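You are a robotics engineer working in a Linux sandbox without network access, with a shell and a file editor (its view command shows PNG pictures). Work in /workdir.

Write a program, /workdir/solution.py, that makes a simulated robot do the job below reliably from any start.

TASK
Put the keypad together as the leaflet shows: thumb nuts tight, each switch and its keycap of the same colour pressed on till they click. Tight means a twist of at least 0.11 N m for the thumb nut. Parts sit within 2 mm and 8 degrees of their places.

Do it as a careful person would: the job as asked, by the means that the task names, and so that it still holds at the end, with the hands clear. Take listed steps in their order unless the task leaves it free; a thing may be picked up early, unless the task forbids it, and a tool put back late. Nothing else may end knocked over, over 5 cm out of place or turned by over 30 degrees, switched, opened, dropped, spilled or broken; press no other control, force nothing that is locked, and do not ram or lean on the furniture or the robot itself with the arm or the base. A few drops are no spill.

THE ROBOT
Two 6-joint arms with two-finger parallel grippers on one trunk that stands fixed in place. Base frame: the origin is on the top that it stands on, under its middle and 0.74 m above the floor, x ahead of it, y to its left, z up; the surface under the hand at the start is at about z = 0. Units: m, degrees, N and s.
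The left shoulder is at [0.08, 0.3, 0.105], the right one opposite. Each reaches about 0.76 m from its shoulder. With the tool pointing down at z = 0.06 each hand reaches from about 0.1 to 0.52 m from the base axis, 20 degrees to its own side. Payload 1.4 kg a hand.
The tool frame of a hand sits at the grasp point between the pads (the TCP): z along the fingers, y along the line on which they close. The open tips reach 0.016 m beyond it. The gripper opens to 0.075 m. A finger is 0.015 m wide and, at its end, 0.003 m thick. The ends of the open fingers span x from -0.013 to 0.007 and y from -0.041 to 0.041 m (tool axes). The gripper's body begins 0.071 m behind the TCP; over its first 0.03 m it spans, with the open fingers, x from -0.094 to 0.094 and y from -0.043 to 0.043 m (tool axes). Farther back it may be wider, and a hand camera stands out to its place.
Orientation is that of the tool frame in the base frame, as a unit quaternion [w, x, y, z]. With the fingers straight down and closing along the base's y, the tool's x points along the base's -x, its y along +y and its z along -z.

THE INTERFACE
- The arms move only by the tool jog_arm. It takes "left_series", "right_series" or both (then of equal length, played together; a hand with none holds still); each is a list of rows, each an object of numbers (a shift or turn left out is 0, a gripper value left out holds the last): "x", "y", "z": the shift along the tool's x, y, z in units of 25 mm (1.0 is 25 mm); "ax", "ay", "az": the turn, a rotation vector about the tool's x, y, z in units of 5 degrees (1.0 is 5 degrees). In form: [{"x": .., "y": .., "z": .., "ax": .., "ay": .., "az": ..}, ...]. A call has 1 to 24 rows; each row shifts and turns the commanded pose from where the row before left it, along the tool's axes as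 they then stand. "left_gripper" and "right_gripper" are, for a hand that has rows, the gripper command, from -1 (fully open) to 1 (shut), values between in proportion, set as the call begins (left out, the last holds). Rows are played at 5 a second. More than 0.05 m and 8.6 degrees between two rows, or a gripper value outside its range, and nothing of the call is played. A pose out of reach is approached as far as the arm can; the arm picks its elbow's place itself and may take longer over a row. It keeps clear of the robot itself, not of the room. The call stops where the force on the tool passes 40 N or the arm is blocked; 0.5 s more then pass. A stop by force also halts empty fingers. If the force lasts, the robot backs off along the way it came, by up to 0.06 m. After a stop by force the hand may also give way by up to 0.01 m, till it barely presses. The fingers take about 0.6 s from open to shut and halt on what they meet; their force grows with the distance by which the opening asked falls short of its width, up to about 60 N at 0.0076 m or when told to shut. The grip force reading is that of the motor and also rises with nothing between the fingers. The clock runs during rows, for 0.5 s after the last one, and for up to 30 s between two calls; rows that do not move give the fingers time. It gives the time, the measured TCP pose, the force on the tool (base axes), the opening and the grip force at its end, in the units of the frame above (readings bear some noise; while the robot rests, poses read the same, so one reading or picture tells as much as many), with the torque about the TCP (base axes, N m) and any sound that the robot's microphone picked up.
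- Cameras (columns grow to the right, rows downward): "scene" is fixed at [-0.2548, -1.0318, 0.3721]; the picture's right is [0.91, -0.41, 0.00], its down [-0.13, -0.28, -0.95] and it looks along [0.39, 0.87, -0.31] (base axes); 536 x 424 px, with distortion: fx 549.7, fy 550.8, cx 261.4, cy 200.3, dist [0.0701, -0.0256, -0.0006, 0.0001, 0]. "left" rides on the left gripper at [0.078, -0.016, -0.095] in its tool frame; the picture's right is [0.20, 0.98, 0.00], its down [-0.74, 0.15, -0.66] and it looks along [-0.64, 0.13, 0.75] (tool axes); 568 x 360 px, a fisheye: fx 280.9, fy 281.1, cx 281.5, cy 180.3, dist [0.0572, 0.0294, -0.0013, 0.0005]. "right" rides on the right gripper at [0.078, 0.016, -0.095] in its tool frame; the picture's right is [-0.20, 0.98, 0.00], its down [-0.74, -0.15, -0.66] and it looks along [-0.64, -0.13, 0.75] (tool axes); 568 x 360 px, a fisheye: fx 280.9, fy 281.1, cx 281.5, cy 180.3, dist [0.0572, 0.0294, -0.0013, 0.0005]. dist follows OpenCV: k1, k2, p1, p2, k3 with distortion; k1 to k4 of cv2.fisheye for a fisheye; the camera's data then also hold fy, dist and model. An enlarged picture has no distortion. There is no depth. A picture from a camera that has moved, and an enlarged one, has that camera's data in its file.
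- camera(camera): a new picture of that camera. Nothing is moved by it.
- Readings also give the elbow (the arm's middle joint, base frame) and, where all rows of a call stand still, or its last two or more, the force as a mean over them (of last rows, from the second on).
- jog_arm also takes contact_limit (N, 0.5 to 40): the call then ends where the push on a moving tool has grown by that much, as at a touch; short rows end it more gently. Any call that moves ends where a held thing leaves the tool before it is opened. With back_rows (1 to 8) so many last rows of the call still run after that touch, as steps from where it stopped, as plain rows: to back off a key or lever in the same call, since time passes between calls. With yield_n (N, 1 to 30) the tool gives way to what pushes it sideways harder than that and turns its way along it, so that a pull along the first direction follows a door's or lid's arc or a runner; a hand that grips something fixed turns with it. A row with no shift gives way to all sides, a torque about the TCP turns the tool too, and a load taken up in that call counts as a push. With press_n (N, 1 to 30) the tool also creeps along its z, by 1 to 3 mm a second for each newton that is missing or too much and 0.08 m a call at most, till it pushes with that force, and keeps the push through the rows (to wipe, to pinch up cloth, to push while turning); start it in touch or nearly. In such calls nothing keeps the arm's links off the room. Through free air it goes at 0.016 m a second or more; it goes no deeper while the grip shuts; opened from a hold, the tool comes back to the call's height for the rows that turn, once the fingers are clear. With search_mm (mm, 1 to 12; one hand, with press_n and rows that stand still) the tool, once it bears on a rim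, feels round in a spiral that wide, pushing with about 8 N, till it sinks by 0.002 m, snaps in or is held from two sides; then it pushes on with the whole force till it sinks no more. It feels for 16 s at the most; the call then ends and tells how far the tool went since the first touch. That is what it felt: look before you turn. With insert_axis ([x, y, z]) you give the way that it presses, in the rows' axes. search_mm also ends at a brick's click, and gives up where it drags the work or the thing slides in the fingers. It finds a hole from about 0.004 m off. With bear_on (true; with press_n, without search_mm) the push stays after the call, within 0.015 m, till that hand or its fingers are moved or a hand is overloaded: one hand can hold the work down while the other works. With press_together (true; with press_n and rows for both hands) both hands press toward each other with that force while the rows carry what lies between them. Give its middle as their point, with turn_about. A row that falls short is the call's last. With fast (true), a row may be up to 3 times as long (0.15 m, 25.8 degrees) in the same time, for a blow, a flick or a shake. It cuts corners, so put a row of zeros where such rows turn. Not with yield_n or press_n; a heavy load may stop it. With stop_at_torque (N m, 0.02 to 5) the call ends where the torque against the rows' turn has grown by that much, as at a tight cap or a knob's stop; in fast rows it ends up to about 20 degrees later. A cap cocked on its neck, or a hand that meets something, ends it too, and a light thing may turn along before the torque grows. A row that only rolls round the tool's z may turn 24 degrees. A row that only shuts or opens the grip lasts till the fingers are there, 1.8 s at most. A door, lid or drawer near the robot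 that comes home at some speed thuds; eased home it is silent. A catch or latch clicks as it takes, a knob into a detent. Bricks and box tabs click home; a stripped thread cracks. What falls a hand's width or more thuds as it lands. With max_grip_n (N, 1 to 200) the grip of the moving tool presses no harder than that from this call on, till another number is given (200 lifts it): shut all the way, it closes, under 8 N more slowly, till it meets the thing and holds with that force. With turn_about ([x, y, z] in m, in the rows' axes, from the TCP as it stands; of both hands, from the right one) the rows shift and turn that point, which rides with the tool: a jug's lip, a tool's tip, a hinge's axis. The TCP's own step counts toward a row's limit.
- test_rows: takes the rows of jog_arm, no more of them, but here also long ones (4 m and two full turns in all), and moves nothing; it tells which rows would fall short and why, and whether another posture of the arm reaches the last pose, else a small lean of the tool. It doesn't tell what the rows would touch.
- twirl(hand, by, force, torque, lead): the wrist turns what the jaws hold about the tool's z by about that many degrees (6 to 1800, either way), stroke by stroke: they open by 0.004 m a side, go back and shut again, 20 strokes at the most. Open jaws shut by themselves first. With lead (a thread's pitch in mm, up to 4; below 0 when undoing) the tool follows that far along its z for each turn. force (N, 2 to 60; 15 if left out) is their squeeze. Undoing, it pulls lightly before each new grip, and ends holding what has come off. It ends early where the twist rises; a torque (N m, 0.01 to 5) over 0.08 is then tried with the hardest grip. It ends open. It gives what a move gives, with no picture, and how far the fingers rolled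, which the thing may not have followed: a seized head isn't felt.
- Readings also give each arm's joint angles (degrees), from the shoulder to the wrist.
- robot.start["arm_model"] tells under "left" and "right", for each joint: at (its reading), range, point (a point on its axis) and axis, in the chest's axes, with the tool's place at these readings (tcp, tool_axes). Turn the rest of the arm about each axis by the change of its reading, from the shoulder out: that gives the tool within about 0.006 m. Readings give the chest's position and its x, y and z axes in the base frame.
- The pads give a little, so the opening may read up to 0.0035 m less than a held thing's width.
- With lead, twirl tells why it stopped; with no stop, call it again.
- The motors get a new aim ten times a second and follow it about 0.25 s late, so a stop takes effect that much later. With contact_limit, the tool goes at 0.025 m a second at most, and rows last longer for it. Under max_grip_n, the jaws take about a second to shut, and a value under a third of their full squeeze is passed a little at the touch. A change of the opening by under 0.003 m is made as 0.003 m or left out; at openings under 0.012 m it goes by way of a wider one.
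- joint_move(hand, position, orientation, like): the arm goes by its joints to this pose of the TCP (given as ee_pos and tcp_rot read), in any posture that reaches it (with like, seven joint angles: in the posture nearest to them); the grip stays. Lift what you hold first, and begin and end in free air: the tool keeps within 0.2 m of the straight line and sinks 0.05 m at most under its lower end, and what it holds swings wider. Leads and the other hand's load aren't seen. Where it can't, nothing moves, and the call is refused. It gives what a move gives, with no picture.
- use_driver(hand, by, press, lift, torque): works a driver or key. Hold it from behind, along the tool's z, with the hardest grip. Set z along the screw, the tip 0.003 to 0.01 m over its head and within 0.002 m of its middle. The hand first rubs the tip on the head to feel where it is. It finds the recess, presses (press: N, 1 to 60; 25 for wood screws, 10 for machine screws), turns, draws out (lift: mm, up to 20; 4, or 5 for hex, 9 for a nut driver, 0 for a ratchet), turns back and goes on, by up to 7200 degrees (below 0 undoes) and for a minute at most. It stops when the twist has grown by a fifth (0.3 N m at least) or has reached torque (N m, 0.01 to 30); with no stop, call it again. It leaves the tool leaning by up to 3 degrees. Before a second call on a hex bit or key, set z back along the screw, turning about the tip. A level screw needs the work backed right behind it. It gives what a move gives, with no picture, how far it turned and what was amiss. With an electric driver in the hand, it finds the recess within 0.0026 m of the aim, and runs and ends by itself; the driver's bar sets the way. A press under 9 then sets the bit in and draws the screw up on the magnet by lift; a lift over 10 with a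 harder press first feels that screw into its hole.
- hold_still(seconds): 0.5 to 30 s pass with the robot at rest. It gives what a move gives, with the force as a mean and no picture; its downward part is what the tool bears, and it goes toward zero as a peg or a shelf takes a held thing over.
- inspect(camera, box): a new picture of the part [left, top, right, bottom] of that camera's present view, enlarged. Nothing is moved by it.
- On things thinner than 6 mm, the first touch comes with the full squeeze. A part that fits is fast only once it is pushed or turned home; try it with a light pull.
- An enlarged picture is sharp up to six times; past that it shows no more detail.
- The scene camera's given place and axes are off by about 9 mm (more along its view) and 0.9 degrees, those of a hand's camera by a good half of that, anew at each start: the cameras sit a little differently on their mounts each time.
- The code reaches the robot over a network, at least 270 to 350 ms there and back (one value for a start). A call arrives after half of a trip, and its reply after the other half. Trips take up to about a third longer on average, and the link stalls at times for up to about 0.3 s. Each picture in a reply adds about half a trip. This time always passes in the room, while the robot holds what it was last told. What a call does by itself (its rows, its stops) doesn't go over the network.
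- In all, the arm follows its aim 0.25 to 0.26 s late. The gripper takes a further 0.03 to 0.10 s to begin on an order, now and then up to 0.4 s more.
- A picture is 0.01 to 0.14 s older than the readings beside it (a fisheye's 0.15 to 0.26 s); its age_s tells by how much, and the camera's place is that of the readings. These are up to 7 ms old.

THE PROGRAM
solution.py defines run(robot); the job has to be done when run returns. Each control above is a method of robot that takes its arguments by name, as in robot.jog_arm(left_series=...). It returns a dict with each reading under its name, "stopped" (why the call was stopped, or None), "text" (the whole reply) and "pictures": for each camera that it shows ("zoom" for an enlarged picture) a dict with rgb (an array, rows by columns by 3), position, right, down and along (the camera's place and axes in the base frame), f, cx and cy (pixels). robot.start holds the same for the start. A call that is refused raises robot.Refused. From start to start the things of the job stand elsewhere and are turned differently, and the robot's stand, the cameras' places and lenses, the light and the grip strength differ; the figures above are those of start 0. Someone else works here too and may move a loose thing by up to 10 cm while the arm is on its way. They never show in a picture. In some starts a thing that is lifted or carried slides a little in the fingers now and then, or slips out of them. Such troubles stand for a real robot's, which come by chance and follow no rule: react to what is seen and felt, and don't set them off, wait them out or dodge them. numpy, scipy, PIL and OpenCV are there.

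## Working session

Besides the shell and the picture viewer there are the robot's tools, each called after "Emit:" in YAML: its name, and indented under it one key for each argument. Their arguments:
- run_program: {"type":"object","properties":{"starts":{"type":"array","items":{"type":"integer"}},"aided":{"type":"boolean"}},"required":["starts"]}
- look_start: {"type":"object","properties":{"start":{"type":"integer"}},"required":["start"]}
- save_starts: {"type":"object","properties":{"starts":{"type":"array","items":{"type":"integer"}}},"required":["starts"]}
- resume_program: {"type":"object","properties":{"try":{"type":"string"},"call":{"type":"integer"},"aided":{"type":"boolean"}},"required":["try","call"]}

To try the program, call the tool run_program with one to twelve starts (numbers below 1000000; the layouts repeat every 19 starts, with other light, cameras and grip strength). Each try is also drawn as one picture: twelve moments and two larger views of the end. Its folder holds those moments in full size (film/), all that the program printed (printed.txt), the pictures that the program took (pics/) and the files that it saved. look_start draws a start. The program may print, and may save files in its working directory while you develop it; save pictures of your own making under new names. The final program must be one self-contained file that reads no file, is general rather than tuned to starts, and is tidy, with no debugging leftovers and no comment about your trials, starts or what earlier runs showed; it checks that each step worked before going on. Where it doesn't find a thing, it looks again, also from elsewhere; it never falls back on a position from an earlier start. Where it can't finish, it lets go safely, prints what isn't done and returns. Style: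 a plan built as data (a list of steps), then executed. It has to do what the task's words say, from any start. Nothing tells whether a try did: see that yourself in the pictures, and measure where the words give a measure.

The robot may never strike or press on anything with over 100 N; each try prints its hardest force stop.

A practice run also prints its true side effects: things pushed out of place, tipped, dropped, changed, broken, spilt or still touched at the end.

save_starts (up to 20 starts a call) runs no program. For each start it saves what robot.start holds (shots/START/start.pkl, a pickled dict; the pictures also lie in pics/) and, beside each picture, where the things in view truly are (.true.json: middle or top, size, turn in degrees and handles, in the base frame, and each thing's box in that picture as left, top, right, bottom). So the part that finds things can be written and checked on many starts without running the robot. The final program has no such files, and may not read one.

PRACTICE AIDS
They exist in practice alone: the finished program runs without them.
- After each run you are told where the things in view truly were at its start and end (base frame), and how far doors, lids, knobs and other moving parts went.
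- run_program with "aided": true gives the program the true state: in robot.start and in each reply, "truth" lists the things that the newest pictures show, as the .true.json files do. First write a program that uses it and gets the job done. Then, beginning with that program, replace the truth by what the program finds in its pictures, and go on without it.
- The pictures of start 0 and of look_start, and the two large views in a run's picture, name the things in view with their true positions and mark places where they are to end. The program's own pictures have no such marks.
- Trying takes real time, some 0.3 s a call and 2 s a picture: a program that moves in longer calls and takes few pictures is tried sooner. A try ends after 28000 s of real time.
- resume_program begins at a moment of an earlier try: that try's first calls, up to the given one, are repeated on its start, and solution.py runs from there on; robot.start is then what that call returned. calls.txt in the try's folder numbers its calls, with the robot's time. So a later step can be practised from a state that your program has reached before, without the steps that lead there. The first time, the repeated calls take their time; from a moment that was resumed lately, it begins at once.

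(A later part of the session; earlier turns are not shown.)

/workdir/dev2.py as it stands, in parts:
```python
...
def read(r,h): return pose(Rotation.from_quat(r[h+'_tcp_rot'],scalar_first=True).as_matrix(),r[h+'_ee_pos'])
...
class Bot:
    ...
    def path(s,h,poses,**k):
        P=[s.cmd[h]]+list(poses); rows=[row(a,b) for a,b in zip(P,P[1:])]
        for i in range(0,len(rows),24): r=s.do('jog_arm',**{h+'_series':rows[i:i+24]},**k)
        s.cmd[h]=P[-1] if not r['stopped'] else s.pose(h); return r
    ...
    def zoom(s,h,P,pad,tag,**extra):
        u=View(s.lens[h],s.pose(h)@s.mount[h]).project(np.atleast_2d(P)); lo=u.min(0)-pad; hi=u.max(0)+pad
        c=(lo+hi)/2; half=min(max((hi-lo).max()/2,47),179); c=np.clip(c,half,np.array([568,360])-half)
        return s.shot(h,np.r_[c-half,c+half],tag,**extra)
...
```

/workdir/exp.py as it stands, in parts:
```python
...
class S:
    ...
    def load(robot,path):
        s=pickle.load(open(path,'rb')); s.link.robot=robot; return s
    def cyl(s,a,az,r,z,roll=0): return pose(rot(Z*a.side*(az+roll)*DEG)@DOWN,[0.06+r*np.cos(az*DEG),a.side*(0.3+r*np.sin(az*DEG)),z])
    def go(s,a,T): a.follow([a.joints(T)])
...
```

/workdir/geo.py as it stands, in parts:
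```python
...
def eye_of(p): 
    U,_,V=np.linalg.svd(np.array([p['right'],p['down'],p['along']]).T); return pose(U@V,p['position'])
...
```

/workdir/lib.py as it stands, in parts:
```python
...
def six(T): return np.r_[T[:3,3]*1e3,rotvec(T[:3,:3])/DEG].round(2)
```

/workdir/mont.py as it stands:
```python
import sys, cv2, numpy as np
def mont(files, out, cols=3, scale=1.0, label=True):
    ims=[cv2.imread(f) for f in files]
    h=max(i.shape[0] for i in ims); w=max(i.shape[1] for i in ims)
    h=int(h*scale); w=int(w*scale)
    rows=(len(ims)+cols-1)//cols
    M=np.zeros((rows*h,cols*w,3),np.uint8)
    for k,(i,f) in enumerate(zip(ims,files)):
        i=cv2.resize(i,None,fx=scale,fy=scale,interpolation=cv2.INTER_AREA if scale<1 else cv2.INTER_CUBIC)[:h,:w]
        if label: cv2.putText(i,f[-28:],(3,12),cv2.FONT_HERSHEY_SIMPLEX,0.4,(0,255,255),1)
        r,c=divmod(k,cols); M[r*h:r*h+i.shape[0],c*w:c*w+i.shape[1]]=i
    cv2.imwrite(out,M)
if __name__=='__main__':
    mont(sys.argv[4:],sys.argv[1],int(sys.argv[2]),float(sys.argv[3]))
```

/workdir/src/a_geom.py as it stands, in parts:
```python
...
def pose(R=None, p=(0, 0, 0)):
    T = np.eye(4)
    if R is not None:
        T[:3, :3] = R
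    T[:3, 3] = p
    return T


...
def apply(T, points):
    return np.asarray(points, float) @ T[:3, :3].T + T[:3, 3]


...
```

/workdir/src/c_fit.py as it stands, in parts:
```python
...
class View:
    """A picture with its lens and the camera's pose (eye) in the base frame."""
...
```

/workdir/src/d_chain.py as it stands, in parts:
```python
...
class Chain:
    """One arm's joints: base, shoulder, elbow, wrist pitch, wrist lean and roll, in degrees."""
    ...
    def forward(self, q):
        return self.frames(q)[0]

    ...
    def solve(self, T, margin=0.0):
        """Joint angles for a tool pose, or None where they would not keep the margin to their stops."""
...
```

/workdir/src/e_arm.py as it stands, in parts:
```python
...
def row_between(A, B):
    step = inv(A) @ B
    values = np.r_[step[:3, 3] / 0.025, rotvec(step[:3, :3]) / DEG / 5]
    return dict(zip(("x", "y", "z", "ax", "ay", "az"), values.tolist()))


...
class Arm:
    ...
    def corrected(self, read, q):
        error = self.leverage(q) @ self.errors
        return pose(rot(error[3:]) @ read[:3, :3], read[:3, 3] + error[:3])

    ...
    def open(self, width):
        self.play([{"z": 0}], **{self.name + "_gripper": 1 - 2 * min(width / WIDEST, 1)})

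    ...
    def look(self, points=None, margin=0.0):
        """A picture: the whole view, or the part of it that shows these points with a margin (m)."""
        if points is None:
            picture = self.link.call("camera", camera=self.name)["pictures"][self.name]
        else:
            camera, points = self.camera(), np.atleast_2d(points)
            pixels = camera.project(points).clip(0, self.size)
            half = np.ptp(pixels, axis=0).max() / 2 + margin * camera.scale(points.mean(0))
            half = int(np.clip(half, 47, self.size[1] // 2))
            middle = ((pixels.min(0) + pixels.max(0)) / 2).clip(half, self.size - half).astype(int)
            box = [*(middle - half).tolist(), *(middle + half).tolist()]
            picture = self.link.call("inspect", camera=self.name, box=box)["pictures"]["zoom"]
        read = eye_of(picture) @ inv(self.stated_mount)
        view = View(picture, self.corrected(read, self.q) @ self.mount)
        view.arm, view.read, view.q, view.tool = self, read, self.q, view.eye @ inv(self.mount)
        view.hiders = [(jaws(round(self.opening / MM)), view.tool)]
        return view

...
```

Emit:
run_program:
  starts: [2]
  aided: true

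```text
start 2: the program ran to its end; ended at 144 s after 109 calls; force stops 0; side effects: none; picture: runs/011_start2/film.png
truly, at the start (base frame, m): keypad case middle [0.3, 0.07, 0.015], turned -90.0 degrees; circuit board middle [0.397, 0.344, 0.013], turned -95.0 degrees; switch plate middle [0.347, -0.177, 0.016], turned -92.0 degrees; thumb nut middle [0.249, 0.201, 0.006], turned -30.0 degrees; thumb nut middle [0.364, -0.013, 0.006], turned -152.0 degrees; orange switch middle [0.449, 0.172, 0.008], turned -173.0 degrees; yellow switch middle [0.159, 0.279, 0.006], turned -13.0 degrees; green switch middle [0.39, 0.436, 0.014], turned -4.0 degrees; blue switch middle [0.29, 0.214, 0.008], turned -134.0 degrees; purple switch middle [0.107, 0.112, 0.008], turned -5.0 degrees; red keycap middle [0.432, -0.024, 0.006], turned 157.0 degrees; orange keycap middle [0.338, -0.312, 0.006], turned 57.0 degrees; yellow keycap middle [0.244, 0.037, 0.006], turned -173.0 degrees; green keycap middle [0.202, -0.254, 0.012], turned -58.0 degrees; blue keycap middle [0.132, -0.122, 0.01], turned 120.0 degrees; purple keycap middle [0.166, -0.017, 0.006], turned 84.0 degrees
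truly, at the end (base frame, m): keypad case middle [0.3, 0.07, 0.015], turned -90.0 degrees; circuit board middle [0.303, 0.07, 0.015], turned -90.0 degrees; switch plate middle [0.3, 0.07, 0.02], turned -90.0 degrees; thumb nut middle [0.249, 0.201, 0.006], turned -30.0 degrees; thumb nut middle [0.364, -0.013, 0.006], turned -152.0 degrees; orange switch middle [0.449, 0.172, 0.008], turned -173.0 degrees; yellow switch middle [0.159, 0.279, 0.006], turned -13.0 degrees; green switch middle [0.39, 0.436, 0.014], turned -4.0 degrees; blue switch middle [0.29, 0.214, 0.008], turned -134.0 degrees; purple switch middle [0.107, 0.112, 0.008], turned -5.0 degrees; red keycap middle [0.432, -0.024, 0.006], turned 157.0 degrees; orange keycap middle [0.338, -0.312, 0.006], turned 57.0 degrees; yellow keycap middle [0.244, 0.037, 0.006], turned -173.0 degrees; green keycap middle [0.202, -0.254, 0.012], turned -58.0 degrees; blue keycap middle [0.132, -0.122, 0.01], turned 120.0 degrees; purple keycap middle [0.166, -0.017, 0.006], turned 84.0 degrees
   0.01] F [0.8, -0.7, 6.3]
  h -1 err [-0.04  0.76  3.49  0.39 -0.18  0.01] F [-3.2, 1.8, 8.4]
 sight 0.80 n495 dC [-0.4   0.16 -0.38 -0.03  0.03  0.08] held 0.86 [ 0.04  0.04 -0.25 -0.05  0.37  0.08] creep 2.3
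[-1.77  1.32 16.68  0.41  0.18  0.04]
 sight 0.83 n686 dC [-0.48  0.11  0.54 -0.19 -0.14  0.09]  creep 2.6
board in case [-0.93  1.2  15.7   5.46  0.45  0.4 ] 0.8722379297695787
  TRUTH circuit board [0.303, 0.07, 0.015] -90.0 5 [0.011, 0.019] {}
  TRUTH keypad case [0.3, 0.07, 0.015] -90.0 0 [0.0, 0.03] {}
CHECKPOINT c3 call 60
 find plate 0.88 [ 346.6  -174.97   12.16    0.06    0.44  -92.3 ] [ 3.11 -0.45 -0.79]
 pre 0.84 [ 347.24 -175.99   12.53   -0.23    0.56  -92.54]
  down pose [ 346.4 -204.4   26.7] F [-1.0, -0.2, -0.2] T [0.03, 0.05, 0.0] w 0.046 0.0
  err [-0.14 -0.26  0.25 -0.1   0.07 -0.  ]
  shut pose [ 346.7 -203.9   26.6] F [0.8, 0.7, 0.4] T [0.04, 0.03, 0.04] w 0.0335 35.9
  up pose [ 345.7 -205.8   48.8] F [-2.7, 0.0, -2.7] T [-0.02, -0.04, -0.01] w 0.0335 35.9
 held 0.79 [ 0.84  0.11  1.52 -0.78 -0.06 -0.18]
 sight 0.75 n654 dC [ 0.82 -1.29 -0.97  0.49  0.7   1.05] held 0.77 [-0.03 -0.01 -0.07  0.07 -0.01  0.12] creep 1.5
  steer 8 [ 0.38 -0.59 -1.97 -0.28  0.06 -0.05]
 sight 0.69 n146 dC [-0.2  -0.32  0.27  0.02 -0.03 -0.  ] held 0.85 [-0.05 -0.01  0.03  0.08  0.1   0.02] creep 1.5
  steer 6 [ 0.28 -0.18 -0.48 -0.05 -0.14  0.15]
 sight 0.75 n149 dC [-0.24 -0.66 -0.2  -0.02 -0.05 -0.19] held 0.85 [-0.04 -0.   -0.03  0.06  0.01  0.02] creep 1.6
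CHECKPOINT c4 call 95
  h 14 err [-0.47  0.4  14.31  0.03  0.07  0.36] F [1.8, 2.0, 0.7]
  h 12.5 err [ 0.1   1.19 13.34  0.28  0.32 -0.12] F [4.1, 6.5, 1.5]
  h 11 err [-0.55 -0.04 12.98  0.36  0.23  0.04] F [2.1, 4.5, 1.2]
  h 9 err [-0.24  0.01 10.48  0.12 -0.17  0.12] F [-0.4, -0.8, 0.6]
  h 6 err [-0.28  0.64  6.49  0.2  -0.09 -0.12] F [0.4, -0.3, 0.5]
  h 3 err [-0.21  0.56  2.24 -0.04 -0.    0.03] F [0.3, -0.3, 0.2]
  h 0 err [-0.11  0.47  1.84  0.04  0.07  0.03] F [1.8, 2.1, 1.9]
  h -1.5 err [-0.63  0.03  1.62  0.03  0.23  0.11] F [3.3, 5.3, 5.1]
 sight 0.62 n210 dC [ 0.1   0.03  0.42 -0.02  0.04  0.02] held 0.82 [ 0.04  0.04 -0.15  0.1  -0.4  -0.03] creep 0.7
[-0.43  0.26 16.42  0.2  -0.39 -0.12]
 sight 0.77 n376 dC [-0.8   0.04 -0.27 -0.07 -0.1  -0.01]  creep 1.4
plate in case [-0.11 -0.09 16.8   3.04 -0.2  -0.01] 0.8635622299578655
  TRUTH switch plate [0.3, 0.07, 0.02] -90.0 2 [0.017, 0.023] {}
  TRUTH keypad case [0.3, 0.07, 0.015] -90.0 0 [0.0, 0.03] {}
CHECKPOINT c5 call 109
```

```bash
cd /workdir && sed -n 5,24p runs/011_start2/printed.txt | cut -c1-200; ls runs/011_start2/dbg | tr '\n' ' '; python3 mont.py v/a.png 3 0.8 $(ls runs/011_start2/dbg/*ref.jpg | sed -n '1p;4p;5p;7p;9p;10p')
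```

```text
 find board 0.9 [396.14 345.58  14.23   0.18   0.09 -95.87] [-0.08  0.22 -1.07]
 pre 0.9 [396.45 345.27  14.13   0.19   0.08 -95.9 ]
  down pose [400.2 373.8  28.7] F [2.1, 0.0, 0.3] T [0.03, -0.01, 0.0] w 0.042 0.1
  err [ 0.28  0.87  0.32 -0.13  0.16  0.09]
  shut pose [399.4 373.4  29.1] F [-1.2, -0.1, 0.0] T [0.01, 0.01, 0.0] w 0.029 37.0
  up pose [399.4 373.3  50.6] F [-0.4, -0.5, -1.9] T [0.03, -0.02, -0.03] w 0.029 36.3
 held 0.88 [ 3.4  -0.29  0.84  0.49 -0.11 -0.31]
 sight 0.43 n453 dC [-0.16  1.68  0.72  0.13 -0.25 -0.15] held 0.86 [ 0.01  0.01 -0.1  -0.03  0.06  0.06] creep 3.1
 sight 0.39 n447 dC [-0.2   0.14  0.2  -0.02  0.07 -0.04] held 0.86 [-0.    0.02 -0.04 -0.    0.    0.02] creep 2.5
  steer 5 [ 0.1   0.29 -0.83 -0.02 -0.21  0.11]
 sight 0.51 n488 dC [-0.07  0.84 -0.29  0.01  0.09 -0.06] held 0.86 [ 0.02 -0.02 -0.04 -0.01 -0.01  0.02] creep 2.5
  steer 8 [0.39 0.19 0.4  0.19 0.1  0.02]
 sight 0.80 n474 dC [-0.11 -0.75  0.12 -0.04 -0.14 -0.57] held 0.86 [ 0.04  0.07 -0.08 -0.    0.06  0.07] creep 2.6
CHECKPOINT c2 call 50
  h 2 err [-0.22  1.06  4.39  0.24 -0.18  0.26] F [0.2, -1.5, 2.0]
  h 1 err [ 0.37  0.35  3.83  0.32 -0.1   0.01] F [0.6, -1.8, 5.1]
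  h 0 err [ 0.47  0.36  3.52  0.32 -0.1   0.01] F [0.8, -0.7, 6.3]
  h -1 err [-0.04  0.76  3.49  0.39 -0.18  0.01] F [-3.2, 1.8, 8.4]
 sight 0.80 n495 dC [-0.4   0.16 -0.38 -0.03  0.03  0.08] held 0.86 [ 0.04  0.04 -0.25 -0.05  0.37  0.08] creep 2.3
[-1.77  1.32 16.68  0.41  0.18  0.04]
012_case.jpg 015_case.jpg 019_board.jpg 022_pre.jpg 030_held.jpg 033_ref.jpg 035_ref.jpg 041_ref.jpg 050_ref.jpg 055_ref.jpg 059_after.jpg 059_ref.jpg 063_plate.jpg 069_pre.jpg 076_held.jpg 079_ref.jpg 088_ref.jpg 095_ref.jpg 104_ref.jpg 108_after.jpg 108_ref.jpg 
```

View /workdir/v/a.png

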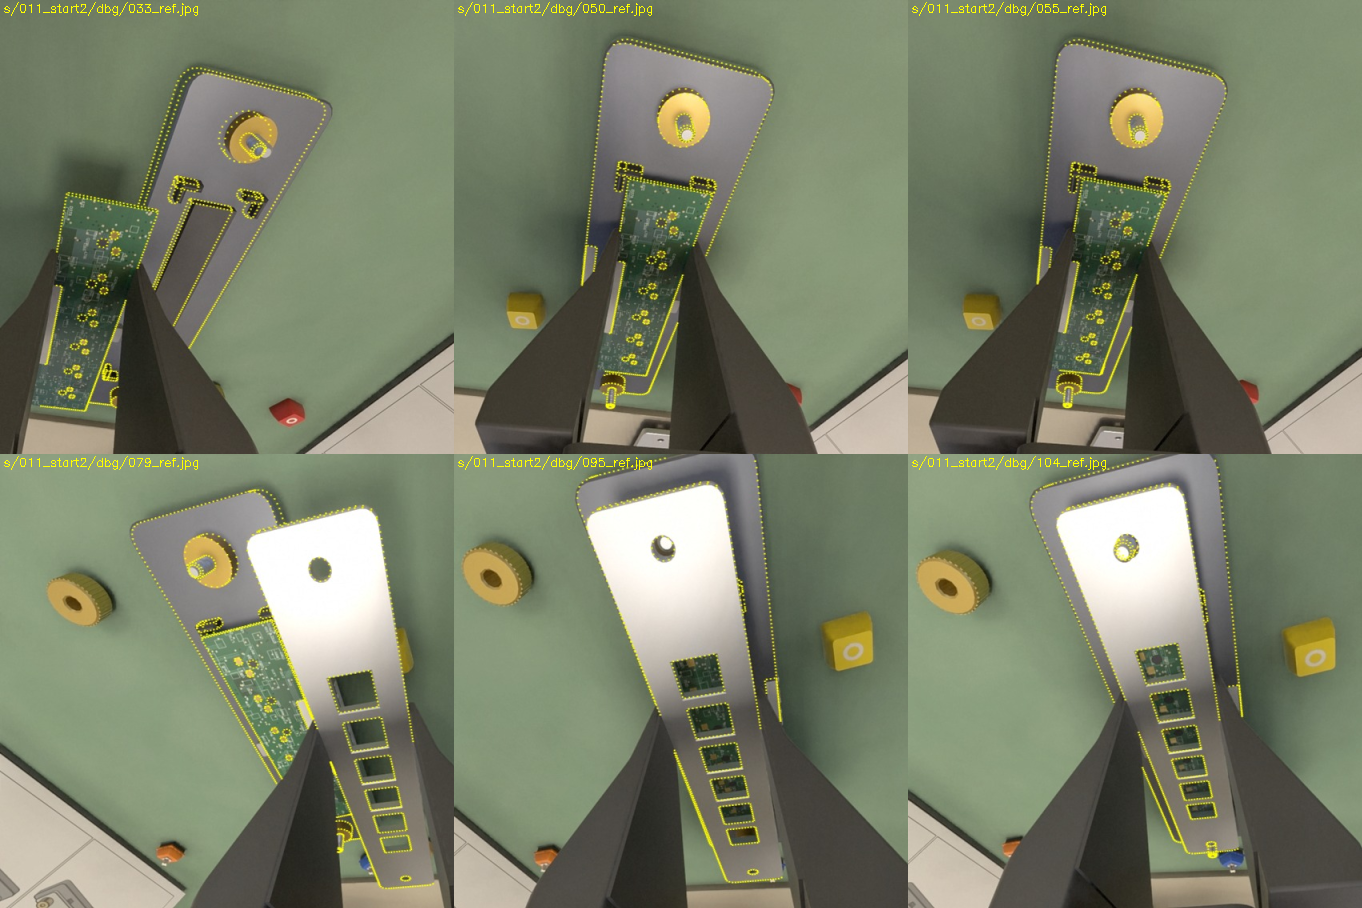

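```bash
cd /workdir && cat > t11.py <<'E'
from exp import *
s=pickle.load(open('runs/011_start2/c2.pkl','rb'))
for a in s.arms: print(six(a.stated_mount), six(a.mount))
for k in range(4):
    st=pickle.load(open(f'shots/{k}/start.pkl','rb'))
    for n in('left','right'):
        w,x,y,z=st[n+'_tcp_rot']; T=pose(Rotation.from_quat([x,y,z,w]).as_matrix(),st[n+'_ee_pos'])
        print(k,n,six(inv(T)@eye_of(st['pictures'][n])),st['pictures'][n].get('age_s'), six(inv(T)@Chain(st['arm_model'][n],np.array(st['chest position'])).tool))
E
python3 t11.py; ls runs/011_start2/pics | head -8; cat runs/011_start2/pics/*33*.json; sed -n 30,36p runs/011_start2/calls.txt | cut -c1-300
```

```text
[ 76.12 -15.59 -95.64 -34.38 -27.96  74.66] [ 82.36 -17.22 -89.34 -34.17 -28.06  75.14]
[ 78.9   15.99 -95.27 -29.58 -36.3   96.75] [ 76.77  17.61 -85.2  -29.6  -36.19  96.6 ]
0 left [ 78.11 -17.08 -94.94 -34.5  -27.96  74.69] 0.216 [ 0.1   0.2   0.1  -0.01 -0.05  0.  ]
0 right [ 77.99  16.78 -94.99 -29.56 -36.2   96.78] 0.171 [ 0.2   0.1  -0.09  0.03  0.01 -0.02]
1 left [ 77.91 -17.68 -95.15 -34.34 -27.9   74.71] 0.202 [-0.11  0.1   0.3  -0.06 -0.02  0.03]
1 right [ 77.59  17.18 -94.8  -29.41 -36.26  96.73] 0.221 [-0.2   0.2   0.1   0.05  0.   -0.03]
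2 left [ 76.12 -15.59 -95.64 -34.38 -27.96  74.66] 0.216 [ 0.01  0.2  -0.3   0.01  0.01  0.02]
2 right [ 78.9   15.99 -95.27 -29.58 -36.3   96.75] 0.224 [ 0.21  0.   -0.39  0.03 -0.03 -0.01]
3 left [ 76.8  -15.14 -95.37 -34.35 -27.99  74.67] 0.153 [-0.   -0.2   0.2   0.02  0.02 -0.07]
3 right [ 78.54  15.58 -94.95 -29.52 -36.33  96.91] 0.206 [-0.01 -0.3   0.2  -0.   -0.01  0.06]
000_left.json
000_left.png
000_right.json
000_right.png
000_scene.json
000_scene.png
003_zoom.json
003_zoom.png
30 44.2 s inspect
31 45.8 s jog_arm
32 49.2 s jog_arm
33 49.6 s inspect
34 51.3 s jog_arm
35 51.6 s inspect
36 53.1 s jog_armcat: 'runs/011_start2/pics/*33*.json': No such file or directory
```

```bash
cd /workdir && python3 - <<'E'
from exp import *
import json
for d in ['runs/011_start2']:
    print(open(sorted(glob.glob(d+'/pics/*zoom.json'))[3]).read())
L=load('runs/009_start2')
print(type(L),len(L),type(L[0]),len(L[1]))
print({k:(v if k!='rgb' else 0) for k,v in L[1][3].items()})
E
cat dev2.py | head -40
```

```text
{"position": [0.2238, -0.283, 0.2375], "right": [0.2024, 0.9793, -0.0047], "down": [0.7637, -0.1548, 0.6268], "along": [0.6131, -0.1305, -0.7792], "f": 1341.1, "cx": -103.3, "cy": 416.5, "age_s": 0.231}
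<class 'tuple'> 5 <class 'list'> 84
{'position': array([ 0.22, -0.31,  0.23]), 'right': array([0.37, 0.93, 0.  ]), 'down': array([ 0.7 , -0.28,  0.66]), 'along': array([ 0.61, -0.24, -0.76]), 'f': 1314.7, 'cx': -96.5, 'cy': 413.9, 'age_s': 0.219, 'rgb': 0, 'tag': 'fing', 'hand': 'right', 'T': array([[-0.99,  0.17, -0.  ,  0.3 ],
       [ 0.17,  0.99,  0.  , -0.34],
       [ 0.  , -0.  , -1.  ,  0.14],
       [ 0.  ,  0.  ,  0.  ,  1.  ]]), 'q': [-9.8, 2.4, 0.0, 99.0, 78.7, 90.0, 0.1], 'width': 0.07, 'cmd': array([[-0.98,  0.17, -0.  ,  0.3 ],
       [ 0.17,  0.98,  0.  , -0.34],
       [ 0.  ,  0.  , -1.  ,  0.14],
       [ 0.  ,  0.  ,  0.  ,  1.  ]])}
import sys; sys.path.insert(0,'/workdir')
from geo import *
DOWN=np.diag([-1,1,-1.])
H=('left','right')
def read(r,h): return pose(Rotation.from_quat(r[h+'_tcp_rot'],scalar_first=True).as_matrix(),r[h+'_ee_pos'])
def row(A,B):
    D=inv(A)@B; return dict(zip(('x','y','z','ax','ay','az'),map(float,np.r_[D[:3,3]/0.025,rotvec(D[:3,:3])/DEG/5])))
class Bot:
    def __init__(s,robot):
        s.r=robot; s.last=robot.start; s.log=[]; s.pics=[]; st=robot.start; s.truth={}; s.note(st)
        s.chain={h:Chain(st['arm_model'][h],np.array(st['chest position'])) for h in H}
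        s.cmd={h:read(st,h) for h in H}
        s.lens={h:{k:v for k,v in st['pictures'][h].items() if k!='rgb'} for h in H}
        s.mount={h:inv(read(st,h))@eye_of(st['pictures'][h]) for h in H}
    def note(s,r):
        for t in r.get('truth') or []: s.truth[t['name']+(str(np.round(t['centre'][:2],1)) if t['name']=='thumb nut' else '')]=t
    def do(s,name,**k):
        r=getattr(s.r,name)(**k); s.note(r)
        if 'left_ee_pos' in r: s.last=r
        s.log.append((name,k,{a:b for a,b in r.items() if a!='pictures'}))
        if r['stopped']: print('STOPPED',r['stopped'])
        return r
    def pose(s,h): return read(s.last,h)
    def path(s,h,poses,**k):
        P=[s.cmd[h]]+list(poses); rows=[row(a,b) for a,b in zip(P,P[1:])]
        for i in range(0,len(rows),24): r=s.do('jog_arm',**{h+'_series':rows[i:i+24]},**k)
        s.cmd[h]=P[-1] if not r['stopped'] else s.pose(h); return r
    def joints(s,h,T):
        c=s.chain[h]; q0=c.solve(s.cmd[h],-5); q1=c.solve(T)
        n=1
        while True:
            P=[c.forward(q0+(q1-q0)*i/n) for i in range(n+1)]; P[0]=s.cmd[h]
            if all(gap(a,b)[0]<0.04 and gap(a,b)[1]<8 for a,b in zip(P,P[1:])): return P[1:]
            n+=1
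    def grip(s,h,w,**k): return s.do('jog_arm',**{h+'_series':[{'z':0}],h+'_gripper':float(np.clip(1-2*w/0.075,-1,1))},**k)
    def shot(s,h,box,tag,**extra):
        r=s.do('inspect',camera=h,box=[int(x) for x in box]) if box is not None else s.do('camera',camera=h)
        p=r['pictures']['zoom' if box is not None else h]
        p.update(tag=tag,hand=h,T=s.pose(h),q=s.last[h+'_joint angles'],width=s.last[h+'_grip_width'],cmd=s.cmd[h],**extra); s.pics.append(p); return p
    def zoom(s,h,P,pad,tag,**extra):
```

```bash
cd /workdir && python3 - <<'E'
from exp import *
for run in ('runs/009_start2','runs/009_start13'):
    L=load(run)
    for h in ('left','right'):
        M=np.array([six(inv(p['T'])@eye_of(p)) for p in L[1] if p['hand']==h])
        print(run,h,M.mean(0),M.std(0)); print(M[:8,:3].round(1).tolist())
E
```

```text
runs/009_start2 left [ 77.17 -15.55 -95.42 -34.38 -27.95  74.68] [1.12 0.76 0.45 0.08 0.09 0.12]
[[76.4, -15.8, -95.8], [76.4, -15.8, -95.8], [76.2, -15.6, -95.4], [79.7, -15.6, -95.2], [76.4, -17.4, -95.8], [76.9, -14.8, -96.2], [78.0, -14.4, -95.0], [77.2, -14.2, -94.9]]
runs/009_start2 right [ 78.26  16.6  -95.02 -29.5  -36.24  96.8 ] [0.64 0.62 0.28 0.09 0.08 0.07]
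[[79.2, 15.7, -94.6], [79.2, 15.7, -94.6], [78.8, 16.3, -94.8], [78.6, 17.0, -95.2], [77.8, 17.3, -94.6], [77.6, 16.8, -94.6], [78.4, 15.6, -94.8], [78.3, 15.1, -94.8]]
runs/009_start13 left [ 76.89 -15.83 -95.33 -34.4  -27.91  74.69] [1.06 1.11 0.36 0.11 0.07 0.07]
[[76.6, -16.9, -95.5], [76.6, -16.9, -95.5], [75.7, -15.7, -95.0], [79.2, -14.8, -94.9], [77.1, -14.8, -94.9], [76.6, -15.0, -95.0], [75.9, -16.6, -96.4], [77.6, -18.0, -94.7]]
runs/009_start13 right [ 78.16  16.74 -94.82 -29.57 -36.24  96.79] [0.76 0.57 0.32 0.08 0.11 0.07]
[[78.6, 16.4, -95.0], [78.6, 16.4, -95.0], [78.5, 17.1, -95.0], [78.1, 17.2, -94.9], [78.7, 15.4, -95.3], [78.7, 16.7, -94.7], [78.5, 17.0, -94.8], [77.8, 15.6, -94.8]]
```

```bash
cd /workdir && python3 - <<'E'
from exp import *
for run in ('runs/009_start2','runs/009_start13','runs/009_start10'):
    L=load(run)
    for h,y in (('left',-16),('right',16)):
        ps=[p for p in L[1] if p['hand']==h]
        D=np.array([(p['position']-apply(p['T'],np.array([78,y,-95])*MM))/MM for p in ps])
        A=np.vstack([np.c_[p['T'][:3,:3],np.eye(3)] for p in ps]); x=np.linalg.lstsq(A,D.ravel(),rcond=None)[0]
        print(run,h,D.mean(0),D.std(0),'fit',x,(A@x-D.ravel()).reshape(-1,3).std(0))
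        # against FK of q
        ch=Chain(L[0]['arm_model'][h],np.array(L[0]['chest position']))
        F=[ch.forward(np.array(p['q'])[JOINTS]) for p in ps]
        D2=np.array([(p['T'][:3,3]-f[:3,3])/MM for p,f in zip(ps,F)]); print('    read-FK',D2.mean(0),D2.std(0))
        D3=np.array([(p['position']-apply(f,np.array([78,y,-95])*MM))/MM for p,f in zip(ps,F)]); print('    eye-FK',D3.mean(0),D3.std(0))
E
```

```text
runs/009_start2 left [1.57 0.43 0.49] [0.29 0.26 0.26] fit [-0.13 -0.19 -0.21  1.55  0.55  0.28] [0.25 0.23 0.25]Traceback (most recent call last):
  File "<stdin>", line 10, in <module>
TypeError: list indices must be integers or slices, not str
```

```bash
cd /workdir && python3 - <<'E'
from exp import *
for k in (2,13,10,16):
    run=f'runs/009_start{k}'; L=load(run); st=pickle.load(open(f'shots/{k}/start.pkl','rb'))
    for h,y in (('left',-16),('right',16)):
        ps=[p for p in L[1] if p['hand']==h]
        D=np.array([(p['position']-apply(p['T'],np.array([78,y,-95])*MM))/MM for p in ps])
        A=np.vstack([np.c_[p['T'][:3,:3],np.eye(3)] for p in ps]); x=np.linalg.lstsq(A,D.ravel(),rcond=None)[0]
        print(run,h,'fit',x,(A@x-D.ravel()).reshape(-1,3).std(0),end=' ')
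        ch=Chain(st['arm_model'][h],np.array(st['chest position']))
        F=[ch.forward(np.array(p['q'])[JOINTS]) for p in ps]
        D2=np.array([(p['T'][:3,3]-f[:3,3])/MM for p,f in zip(ps,F)]); print(' read-FK',D2.mean(0),D2.std(0),end=' ')
        D3=np.array([(p['position']-apply(f,np.array([78,y,-95])*MM))/MM for p,f in zip(ps,F)]); print(' eye-FK',D3.mean(0),D3.std(0))
E
```

```text
runs/009_start2 left fit [-0.13 -0.19 -0.21  1.55  0.55  0.28] [0.25 0.23 0.25]  read-FK [ 0.09 -0.04 -0.17] [0.22 0.21 0.23]  eye-FK [1.64 0.4  0.32] [0.26 0.23 0.29]
runs/009_start2 right fit [-0.21  0.19  0.23 -1.02 -0.14  0.22] [0.29 0.29 0.24]  read-FK [ 0.08 -0.   -0.19] [0.18 0.15 0.23]  eye-FK [-0.92  0.04 -0.19] [0.33 0.3  0.23]
runs/009_start13 left fit [-0.18 -0.2   0.23  1.67 -0.43  0.77] [0.31 0.27 0.27]  read-FK [ 0.18 -0.08  0.03] [0.21 0.18 0.22]  eye-FK [ 1.85 -0.67  0.57] [0.38 0.33 0.31]
runs/009_start13 right fit [-0.27  0.18  0.21 -1.01  0.52  0.06] [0.27 0.28 0.23]  read-FK [ 0.01 -0.12  0.01] [0.21 0.2  0.23]  eye-FK [-0.88  0.6  -0.11] [0.36 0.34 0.27]
runs/009_start10 left fit [-0.17 -0.1   0.02  1.06  0.27  0.36] [0.24 0.3  0.22]  read-FK [-0.04  0.04 -0.07] [0.17 0.2  0.19]  eye-FK [1.08 0.23 0.29] [0.31 0.32 0.26]
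runs/009_start10 right fit [-0.23  0.01  0.04 -0.8   0.08  0.  ] [0.51 0.39 0.38]  read-FK [-0.14 -0.05 -0.23] [0.21 0.23 0.25]  eye-FK [-0.79  0.16 -0.24] [0.52 0.45 0.33]
runs/009_start16 left fit [-0.18 -0.17  0.18 -1.04 -1.19  0.65] [0.27 0.36 0.24]  read-FK [0.24 0.11 0.08] [0.19 0.18 0.2 ]  eye-FK [-0.74 -1.22  0.55] [0.28 0.36 0.27]
runs/009_start16 right fit [-0.17  0.04  0.06  0.67  0.55 -0.03] [0.29 0.29 0.27]  read-FK [0.23 0.11 0.13] [0.21 0.19 0.2 ]  eye-FK [0.9  0.8  0.07] [0.36 0.33 0.24]
```

```bash
cd /workdir && python3 - <<'E'
s=open('src/e_arm.py').read()
s=s.replace("""        read = eye_of(picture) @ inv(self.stated_mount)
        view = View(picture, self.corrected(read, self.q) @ self.mount)
        view.arm, view.read, view.q, view.tool = self, read, self.q, view.eye @ inv(self.mount)
""","""        view = View(picture, self.pose @ self.mount)
        view.arm, view.read, view.q, view.tool = self, self.read, self.q, self.pose
""")
open('src/e_arm.py','w').write(s)
E
cp solution.py x_boardplate.py
cat > solution.py <<'E'
import sys; sys.path.insert(0,'/workdir')
from exp import *
def run(robot):
    s=S(robot); a=s.L; ch=a.chain; log=[]
    s.go(a,s.cyl(a,-35,0.33,0.05,-60))
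    def qm(): return ch.solve(a.read,-9)
    def play(offs):
        q=qm(); P=[ch.forward(q+o) for o in offs]
        a.play([row_between(*p) for p in zip(P,P[1:])])
    one=np.ones(6); cmd=np.zeros(6); q0=qm(); out=[]
    # hysteresis: all joints together
    for step in [-2]+[0.15]*16+[-0.15]*16+[1,1,-1,-1]:
        play([0*one,step*one,step*one]); cmd+=step; out.append(np.r_[cmd[0],qm()-q0])
    print(np.array(out).round(2))
    pickle.dump(out,open('h.pkl','wb'))
E
```

```text
(no output)
```

Emit:
run_program:
  starts: [2,13]

```text
start 2: the program ran to its end; ended at 51 s after 38 calls; force stops 0; side effects: none; picture: runs/012_start2/film.png
truly, at the start (base frame, m): keypad case middle [0.3, 0.07, 0.015], turned -90.0 degrees; circuit board middle [0.397, 0.344, 0.013], turned -95.0 degrees; switch plate middle [0.347, -0.177, 0.016], turned -92.0 degrees; thumb nut middle [0.249, 0.201, 0.006], turned -30.0 degrees; thumb nut middle [0.364, -0.013, 0.006], turned -152.0 degrees; orange switch middle [0.449, 0.172, 0.008], turned -173.0 degrees; yellow switch middle [0.159, 0.279, 0.006], turned -13.0 degrees; green switch middle [0.39, 0.436, 0.014], turned -4.0 degrees; blue switch middle [0.29, 0.214, 0.008], turned -134.0 degrees; purple switch middle [0.107, 0.112, 0.008], turned -5.0 degrees; red keycap middle [0.432, -0.024, 0.006], turned 157.0 degrees; orange keycap middle [0.338, -0.312, 0.006], turned 57.0 degrees; yellow keycap middle [0.244, 0.037, 0.006], turned -173.0 degrees; green keycap middle [0.202, -0.254, 0.012], turned -58.0 degrees; blue keycap middle [0.132, -0.122, 0.01], turned 120.0 degrees; purple keycap middle [0.166, -0.017, 0.006], turned 84.0 degrees
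truly, at the end (base frame, m): keypad case middle [0.3, 0.07, 0.015], turned -90.0 degrees; circuit board middle [0.397, 0.344, 0.013], turned -95.0 degrees; switch plate middle [0.347, -0.177, 0.016], turned -92.0 degrees; thumb nut middle [0.249, 0.201, 0.006], turned -30.0 degrees; thumb nut middle [0.364, -0.013, 0.006], turned -152.0 degrees; red switch middle [0.119, 0.365, 0.008], turned -171.0 degrees; orange switch middle [0.449, 0.172, 0.008], turned -173.0 degrees; green switch middle [0.39, 0.436, 0.014], turned -4.0 degrees; blue switch middle [0.29, 0.214, 0.008], turned -134.0 degrees; purple switch middle [0.107, 0.112, 0.008], turned -5.0 degrees; red keycap middle [0.432, -0.024, 0.006], turned 157.0 degrees; orange keycap middle [0.338, -0.312, 0.006], turned 57.0 degrees; yellow keycap middle [0.244, 0.037, 0.006], turned -173.0 degrees; green keycap middle [0.202, -0.254, 0.012], turned -58.0 degrees; blue keycap middle [0.132, -0.122, 0.01], turned 120.0 degrees; purple keycap middle [0.166, -0.017, 0.006], turned 84.0 degrees
[[-2.   -1.89 -2.27 -1.17 -2.4  -1.78 -1.61]
 [-1.85 -1.7  -2.33 -1.04 -2.37 -1.65 -1.84]
 [-1.7  -1.78 -2.49 -0.53 -2.37 -1.71 -1.84]
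 [-1.55 -1.64 -2.36 -0.49 -2.23 -1.42 -1.72]
 [-1.4  -1.57 -2.28 -0.14 -2.12 -1.22 -1.67]
 [-1.25 -1.39 -1.96 -0.26 -1.87 -1.15 -1.57]
 [-1.1  -1.26 -1.96 -0.12 -1.55 -1.08 -1.53]
 [-0.95 -1.   -1.93  0.22 -1.61 -0.9  -1.19]
 [-0.8  -1.02 -1.79  0.39 -1.35 -0.82 -1.15]
 [-0.65 -0.98 -1.4   0.29 -1.07 -0.86 -1.12]
 [-0.5  -0.79 -1.19  0.28 -0.83 -0.68 -1.1 ]
 [-0.35 -0.5  -1.17  0.85 -1.   -0.39 -0.89]
 [-0.2  -0.46 -0.96  0.79 -0.69 -0.45 -0.37]
 [-0.05 -0.32 -0.88  0.93 -0.45 -0.39 -0.32]
 [ 0.1  -0.25 -0.79  1.24 -0.41 -0.22 -0.17]
 [ 0.25 -0.   -0.79  1.67 -0.65  0.03  0.08]
 [ 0.4   0.12 -0.64  1.58 -0.26  0.08  0.2 ]
 [ 0.25 -0.03 -0.67  1.63 -0.63  0.04  0.05]
 [ 0.1   0.04 -0.6   1.24 -0.41  0.03  0.04]
 [-0.05 -0.1  -0.69  1.22 -0.64 -0.01 -0.01]
 [-0.2  -0.2  -0.64  1.04 -0.72 -0.15 -0.12]
 [-0.35 -0.36 -1.07  0.99 -1.16 -0.15 -0.1 ]
 [-0.5  -0.49 -1.14  0.93 -1.23 -0.41 -0.71]
 [-0.65 -0.67 -1.23  0.69 -1.23 -0.45 -0.89]
 [-0.8  -0.87 -1.17  0.18 -1.33 -0.65 -1.01]
 [-0.95 -0.9  -1.31  0.15 -1.27 -0.66 -1.12]
 [-1.1  -1.   -1.57 -0.05 -1.72 -0.79 -1.13]
 [-1.25 -1.13 -1.47 -0.19 -1.68 -0.79 -1.16]
 [-1.4  -1.62 -1.54 -0.37 -1.68 -1.31 -1.48]
 [-1.55 -1.56 -1.94 -0.5  -2.09 -1.22 -1.49]
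 [-1.7  -1.68 -2.04 -0.66 -2.17 -1.28 -1.6 ]
 [-1.85 -1.81 -2.22 -0.86 -2.33 -1.59 -1.63]
 [-2.   -2.   -2.17 -1.06 -2.27 -1.74 -1.82]
 [-1.   -1.15 -1.9  -0.09 -1.65 -1.07 -0.94]
 [ 0.   -0.12 -0.99  0.91 -0.59 -0.2  -0.03]
 [-1.   -0.8  -1.26  0.37 -1.52 -0.89 -1.1 ]
 [-2.   -2.09 -2.47 -0.65 -2.57 -1.9  -2.14]]

start 13: the program ran to its end; ended at 48 s after 38 calls; force stops 0; side effects: none; picture: runs/012_start13/film.png
truly, at the start (base frame, m): keypad case middle [0.347, 0.037, 0.015], turned -89.0 degrees; circuit board middle [0.444, 0.273, 0.013], turned -95.0 degrees; switch plate middle [0.45, -0.22, 0.016], turned -90.0 degrees; thumb nut middle [0.418, 0.372, 0.012], turned 93.0 degrees; thumb nut middle [0.202, -0.237, 0.006], turned 29.0 degrees; red switch middle [0.244, -0.011, 0.008], turned -43.0 degrees; orange switch middle [0.408, 0.024, 0.008], turned -18.0 degrees; yellow switch middle [0.476, -0.028, 0.008], turned 92.0 degrees; green switch middle [0.489, 0.201, 0.008], turned 20.0 degrees; blue switch middle [0.404, 0.145, 0.008], turned -105.0 degrees; purple switch middle [0.339, 0.262, 0.014], turned -147.0 degrees; red keycap middle [0.542, -0.232, 0.006], turned -55.0 degrees; orange keycap middle [0.405, -0.229, 0.012], turned 142.0 degrees; yellow keycap middle [0.223, -0.077, 0.006], turned 167.0 degrees; green keycap middle [0.454, -0.361, 0.006], turned -50.0 degrees; blue keycap middle [0.271, -0.158, 0.012], turned 162.0 degrees
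truly, at the end (base frame, m): keypad case middle [0.347, 0.037, 0.015], turned -89.0 degrees; circuit board middle [0.444, 0.273, 0.013], turned -95.0 degrees; switch plate middle [0.45, -0.22, 0.016], turned -90.0 degrees; thumb nut middle [0.418, 0.372, 0.012], turned 93.0 degrees; thumb nut middle [0.202, -0.237, 0.006], turned 29.0 degrees; red switch middle [0.244, -0.011, 0.008], turned -43.0 degrees; orange switch middle [0.408, 0.024, 0.008], turned -18.0 degrees; yellow switch middle [0.476, -0.028, 0.008], turned 92.0 degrees; green switch middle [0.489, 0.201, 0.008], turned 20.0 degrees; blue switch middle [0.404, 0.145, 0.008], turned -105.0 degrees; purple switch middle [0.339, 0.262, 0.014], turned -147.0 degrees; red keycap middle [0.542, -0.232, 0.006], turned -55.0 degrees; orange keycap middle [0.405, -0.229, 0.012], turned 142.0 degrees; yellow keycap middle [0.223, -0.077, 0.006], turned 167.0 degrees; green keycap middle [0.454, -0.361, 0.006], turned -50.0 degrees; blue keycap middle [0.271, -0.158, 0.012], turned 162.0 degrees
[[-2.   -1.42 -1.78 -1.73 -2.   -1.65 -1.71]
 [-1.85 -1.4  -1.79 -1.63 -2.1  -1.53 -1.69]
 [-1.7  -1.15 -1.86 -1.26 -2.35 -1.16 -1.46]
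 [-1.55 -1.09 -1.64 -1.36 -2.   -1.2  -1.41]
 [-1.4  -1.05 -1.68 -1.19 -1.79 -1.14 -1.38]
 [-1.25 -0.99 -1.6  -0.94 -1.66 -1.19 -1.33]
 [-1.1  -0.83 -1.3  -0.61 -1.63 -0.97 -1.18]
 [-0.95 -0.66 -1.17 -0.53 -1.4  -0.89 -1.03]
 [-0.8  -0.55 -0.89 -0.3  -1.35 -0.7  -0.93]
 [-0.65 -0.48 -0.64 -0.41 -1.04 -0.63 -0.86]
 [-0.5  -0.34 -0.64  0.09 -1.24 -0.35 -0.73]
 [-0.35 -0.13 -0.51  0.11 -0.84 -0.16 -0.6 ]
 [-0.2  -0.04 -0.16 -0.12 -0.39 -0.2  -0.03]
 [-0.05  0.23 -0.23  0.27 -0.64  0.15  0.24]
 [ 0.1   0.29 -0.04  0.41 -0.41  0.34  0.14]
 [ 0.25  0.49  0.09  0.72 -0.51  0.37  0.41]
 [ 0.4   0.46  0.29  0.74 -0.29  0.43  0.46]
 [ 0.25  0.35  0.31  0.73 -0.27  0.32  0.26]
 [ 0.1   0.41  0.29  0.63 -0.41  0.51  0.42]
 [-0.05  0.4   0.3   0.56 -0.7   0.47  0.48]
 [-0.2   0.21  0.12  0.38 -0.87  0.18  0.05]
 [-0.35  0.25 -0.04  0.34 -1.01  0.14  0.1 ]
 [-0.5   0.15 -0.03  0.06 -0.97  0.11 -0.  ]
 [-0.65 -0.12 -0.3  -0.07 -1.21 -0.21 -0.26]
 [-0.8  -0.12 -0.36 -0.44 -1.01 -0.24 -0.26]
 [-0.95 -0.26 -0.79 -0.29 -1.5  -0.57 -0.39]
 [-1.1  -0.31 -0.76 -0.43 -1.63 -0.49 -0.43]
 [-1.25 -0.69 -1.02 -0.53 -1.76 -1.04 -0.88]
 [-1.4  -0.74 -1.15 -0.7  -1.93 -0.99 -0.93]
 [-1.55 -0.8  -1.23 -0.98 -1.9  -1.04 -0.98]
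 [-1.7  -1.19 -1.56 -1.11 -2.3  -1.43 -1.34]
 [-1.85 -1.3  -1.64 -1.27 -2.4  -1.48 -1.36]
 [-2.   -1.35 -1.73 -1.37 -2.68 -1.45 -1.48]
 [-1.   -0.61 -1.17 -0.86 -1.66 -0.74 -0.8 ]
 [ 0.    0.31  0.14 -0.17 -0.34  0.18 -0.01]
 [-1.   -0.5  -0.44 -0.68 -1.32 -0.68 -0.72]
 [-2.   -1.35 -1.5  -1.79 -2.2  -1.75 -1.48]]
```

```bash
cd /workdir && cat > solution.py <<'E'
import sys; sys.path.insert(0,'/workdir')
from exp import *
def run(robot):
    s=S(robot); a=s.L; ch=a.chain; log=[]
    s.go(a,s.cyl(a,0,0.33,0.05,0))
    def trial(name,rows,n=14,**k):
        E=[]
        for i in range(n): a.play(rows,**k); E.append(six(inv(T0)@a.read))
        E=np.array(E); print(name,'mean',E.mean(0),'std',E.std(0),'diff',np.diff(E,axis=0).std(0)/1.414)
    T0=a.read; u=1/25
    trial('zero',[{'z':0}],6)
    trial('tiny',[{'z':.02*u},{'z':-.02*u}])
    trial('tiny+rest',[{'z':.02*u},{'z':-.02*u},{'z':0},{'z':0},{'z':0}])
    trial('1mm z',[{'z':-u},{'z':u}])
    trial('5mm z',[{'z':-5*u},{'z':0},{'z':2*u},{'z':2*u},{'z':u}])
    trial('5mm z cl',[{'z':-5*u},{'z':0},{'z':2*u},{'z':2*u},{'z':u}],contact_limit=10)
    trial('long',[{'z':.02*u},{'z':-.02*u}]*6)
    trial('yield',[{'z':.02*u},{'z':-.02*u}],yield_n=20)
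E
```

```text
(no output)
```

Emit:
run_program:
  starts: [2]

```text
start 2: the program ran to its end; ended at 188 s after 105 calls; force stops 0; side effects: none; picture: runs/013_start2/film.png
truly, at the start (base frame, m): keypad case middle [0.3, 0.07, 0.015], turned -90.0 degrees; circuit board middle [0.397, 0.344, 0.013], turned -95.0 degrees; switch plate middle [0.347, -0.177, 0.016], turned -92.0 degrees; thumb nut middle [0.249, 0.201, 0.006], turned -30.0 degrees; thumb nut middle [0.364, -0.013, 0.006], turned -152.0 degrees; orange switch middle [0.449, 0.172, 0.008], turned -173.0 degrees; yellow switch middle [0.159, 0.279, 0.006], turned -13.0 degrees; green switch middle [0.39, 0.436, 0.014], turned -4.0 degrees; blue switch middle [0.29, 0.214, 0.008], turned -134.0 degrees; purple switch middle [0.107, 0.112, 0.008], turned -5.0 degrees; red keycap middle [0.432, -0.024, 0.006], turned 157.0 degrees; orange keycap middle [0.338, -0.312, 0.006], turned 57.0 degrees; yellow keycap middle [0.244, 0.037, 0.006], turned -173.0 degrees; green keycap middle [0.202, -0.254, 0.012], turned -58.0 degrees; blue keycap middle [0.132, -0.122, 0.01], turned 120.0 degrees; purple keycap middle [0.166, -0.017, 0.006], turned 84.0 degrees
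truly, at the end (base frame, m): keypad case middle [0.3, 0.07, 0.015], turned -90.0 degrees; circuit board middle [0.397, 0.344, 0.013], turned -95.0 degrees; switch plate middle [0.347, -0.177, 0.016], turned -92.0 degrees; thumb nut middle [0.249, 0.201, 0.006], turned -30.0 degrees; thumb nut middle [0.364, -0.013, 0.006], turned -152.0 degrees; orange switch middle [0.449, 0.172, 0.008], turned -173.0 degrees; yellow switch middle [0.159, 0.279, 0.006], turned -13.0 degrees; green switch middle [0.39, 0.436, 0.014], turned -4.0 degrees; blue switch middle [0.29, 0.214, 0.008], turned -134.0 degrees; purple switch middle [0.107, 0.112, 0.008], turned -5.0 degrees; red keycap middle [0.432, -0.024, 0.006], turned 157.0 degrees; orange keycap middle [0.338, -0.312, 0.006], turned 57.0 degrees; yellow keycap middle [0.244, 0.037, 0.006], turned -173.0 degrees; green keycap middle [0.202, -0.254, 0.012], turned -58.0 degrees; blue keycap middle [0.132, -0.122, 0.01], turned 120.0 degrees; purple keycap middle [0.166, -0.017, 0.006], turned 84.0 degrees
zero mean [ 0.3  -0.07  0.01  0.    0.11  0.  ] std [0.06 0.05 0.06 0.   0.   0.  ] diff [0.03 0.03 0.03 0.   0.   0.  ]
tiny mean [ 0.73  0.09  0.2   0.    0.17 -0.09] std [0.21 0.07 0.07 0.   0.06 0.05] diff [0.06 0.03 0.04 0.   0.02 0.02]
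tiny+rest mean [ 1.17  0.32  0.49  0.    0.25 -0.12] std [0.09 0.1  0.09 0.   0.05 0.  ] diff [0.04 0.04 0.04 0.   0.02 0.  ]
1mm z mean [ 1.48 -0.11  0.87  0.    0.29  0.01] std [0.31 0.21 0.42 0.   0.05 0.03] diff [0.25 0.16 0.32 0.   0.02 0.03]
5mm z mean [ 0.73 -0.1  -0.31  0.    0.22 -0.04] std [0.48 0.25 0.4  0.   0.1  0.06] diff [0.54 0.26 0.41 0.   0.11 0.06]
5mm z cl mean [ 0.93 -0.21  0.15  0.    0.3  -0.04] std [0.41 0.32 0.41 0.   0.1  0.06] diff [0.43 0.32 0.42 0.   0.11 0.04]
long mean [ 1.9  -0.09  0.97  0.    0.34 -0.12] std [0.11 0.03 0.09 0.   0.   0.  ] diff [0.03 0.02 0.03 0.   0.   0.  ]
yield mean [ 2.07  0.    1.15  0.    0.34 -0.12] std [0.   0.   0.03 0.   0.   0.  ] diff [0.   0.   0.02 0.   0.   0.  ]
```

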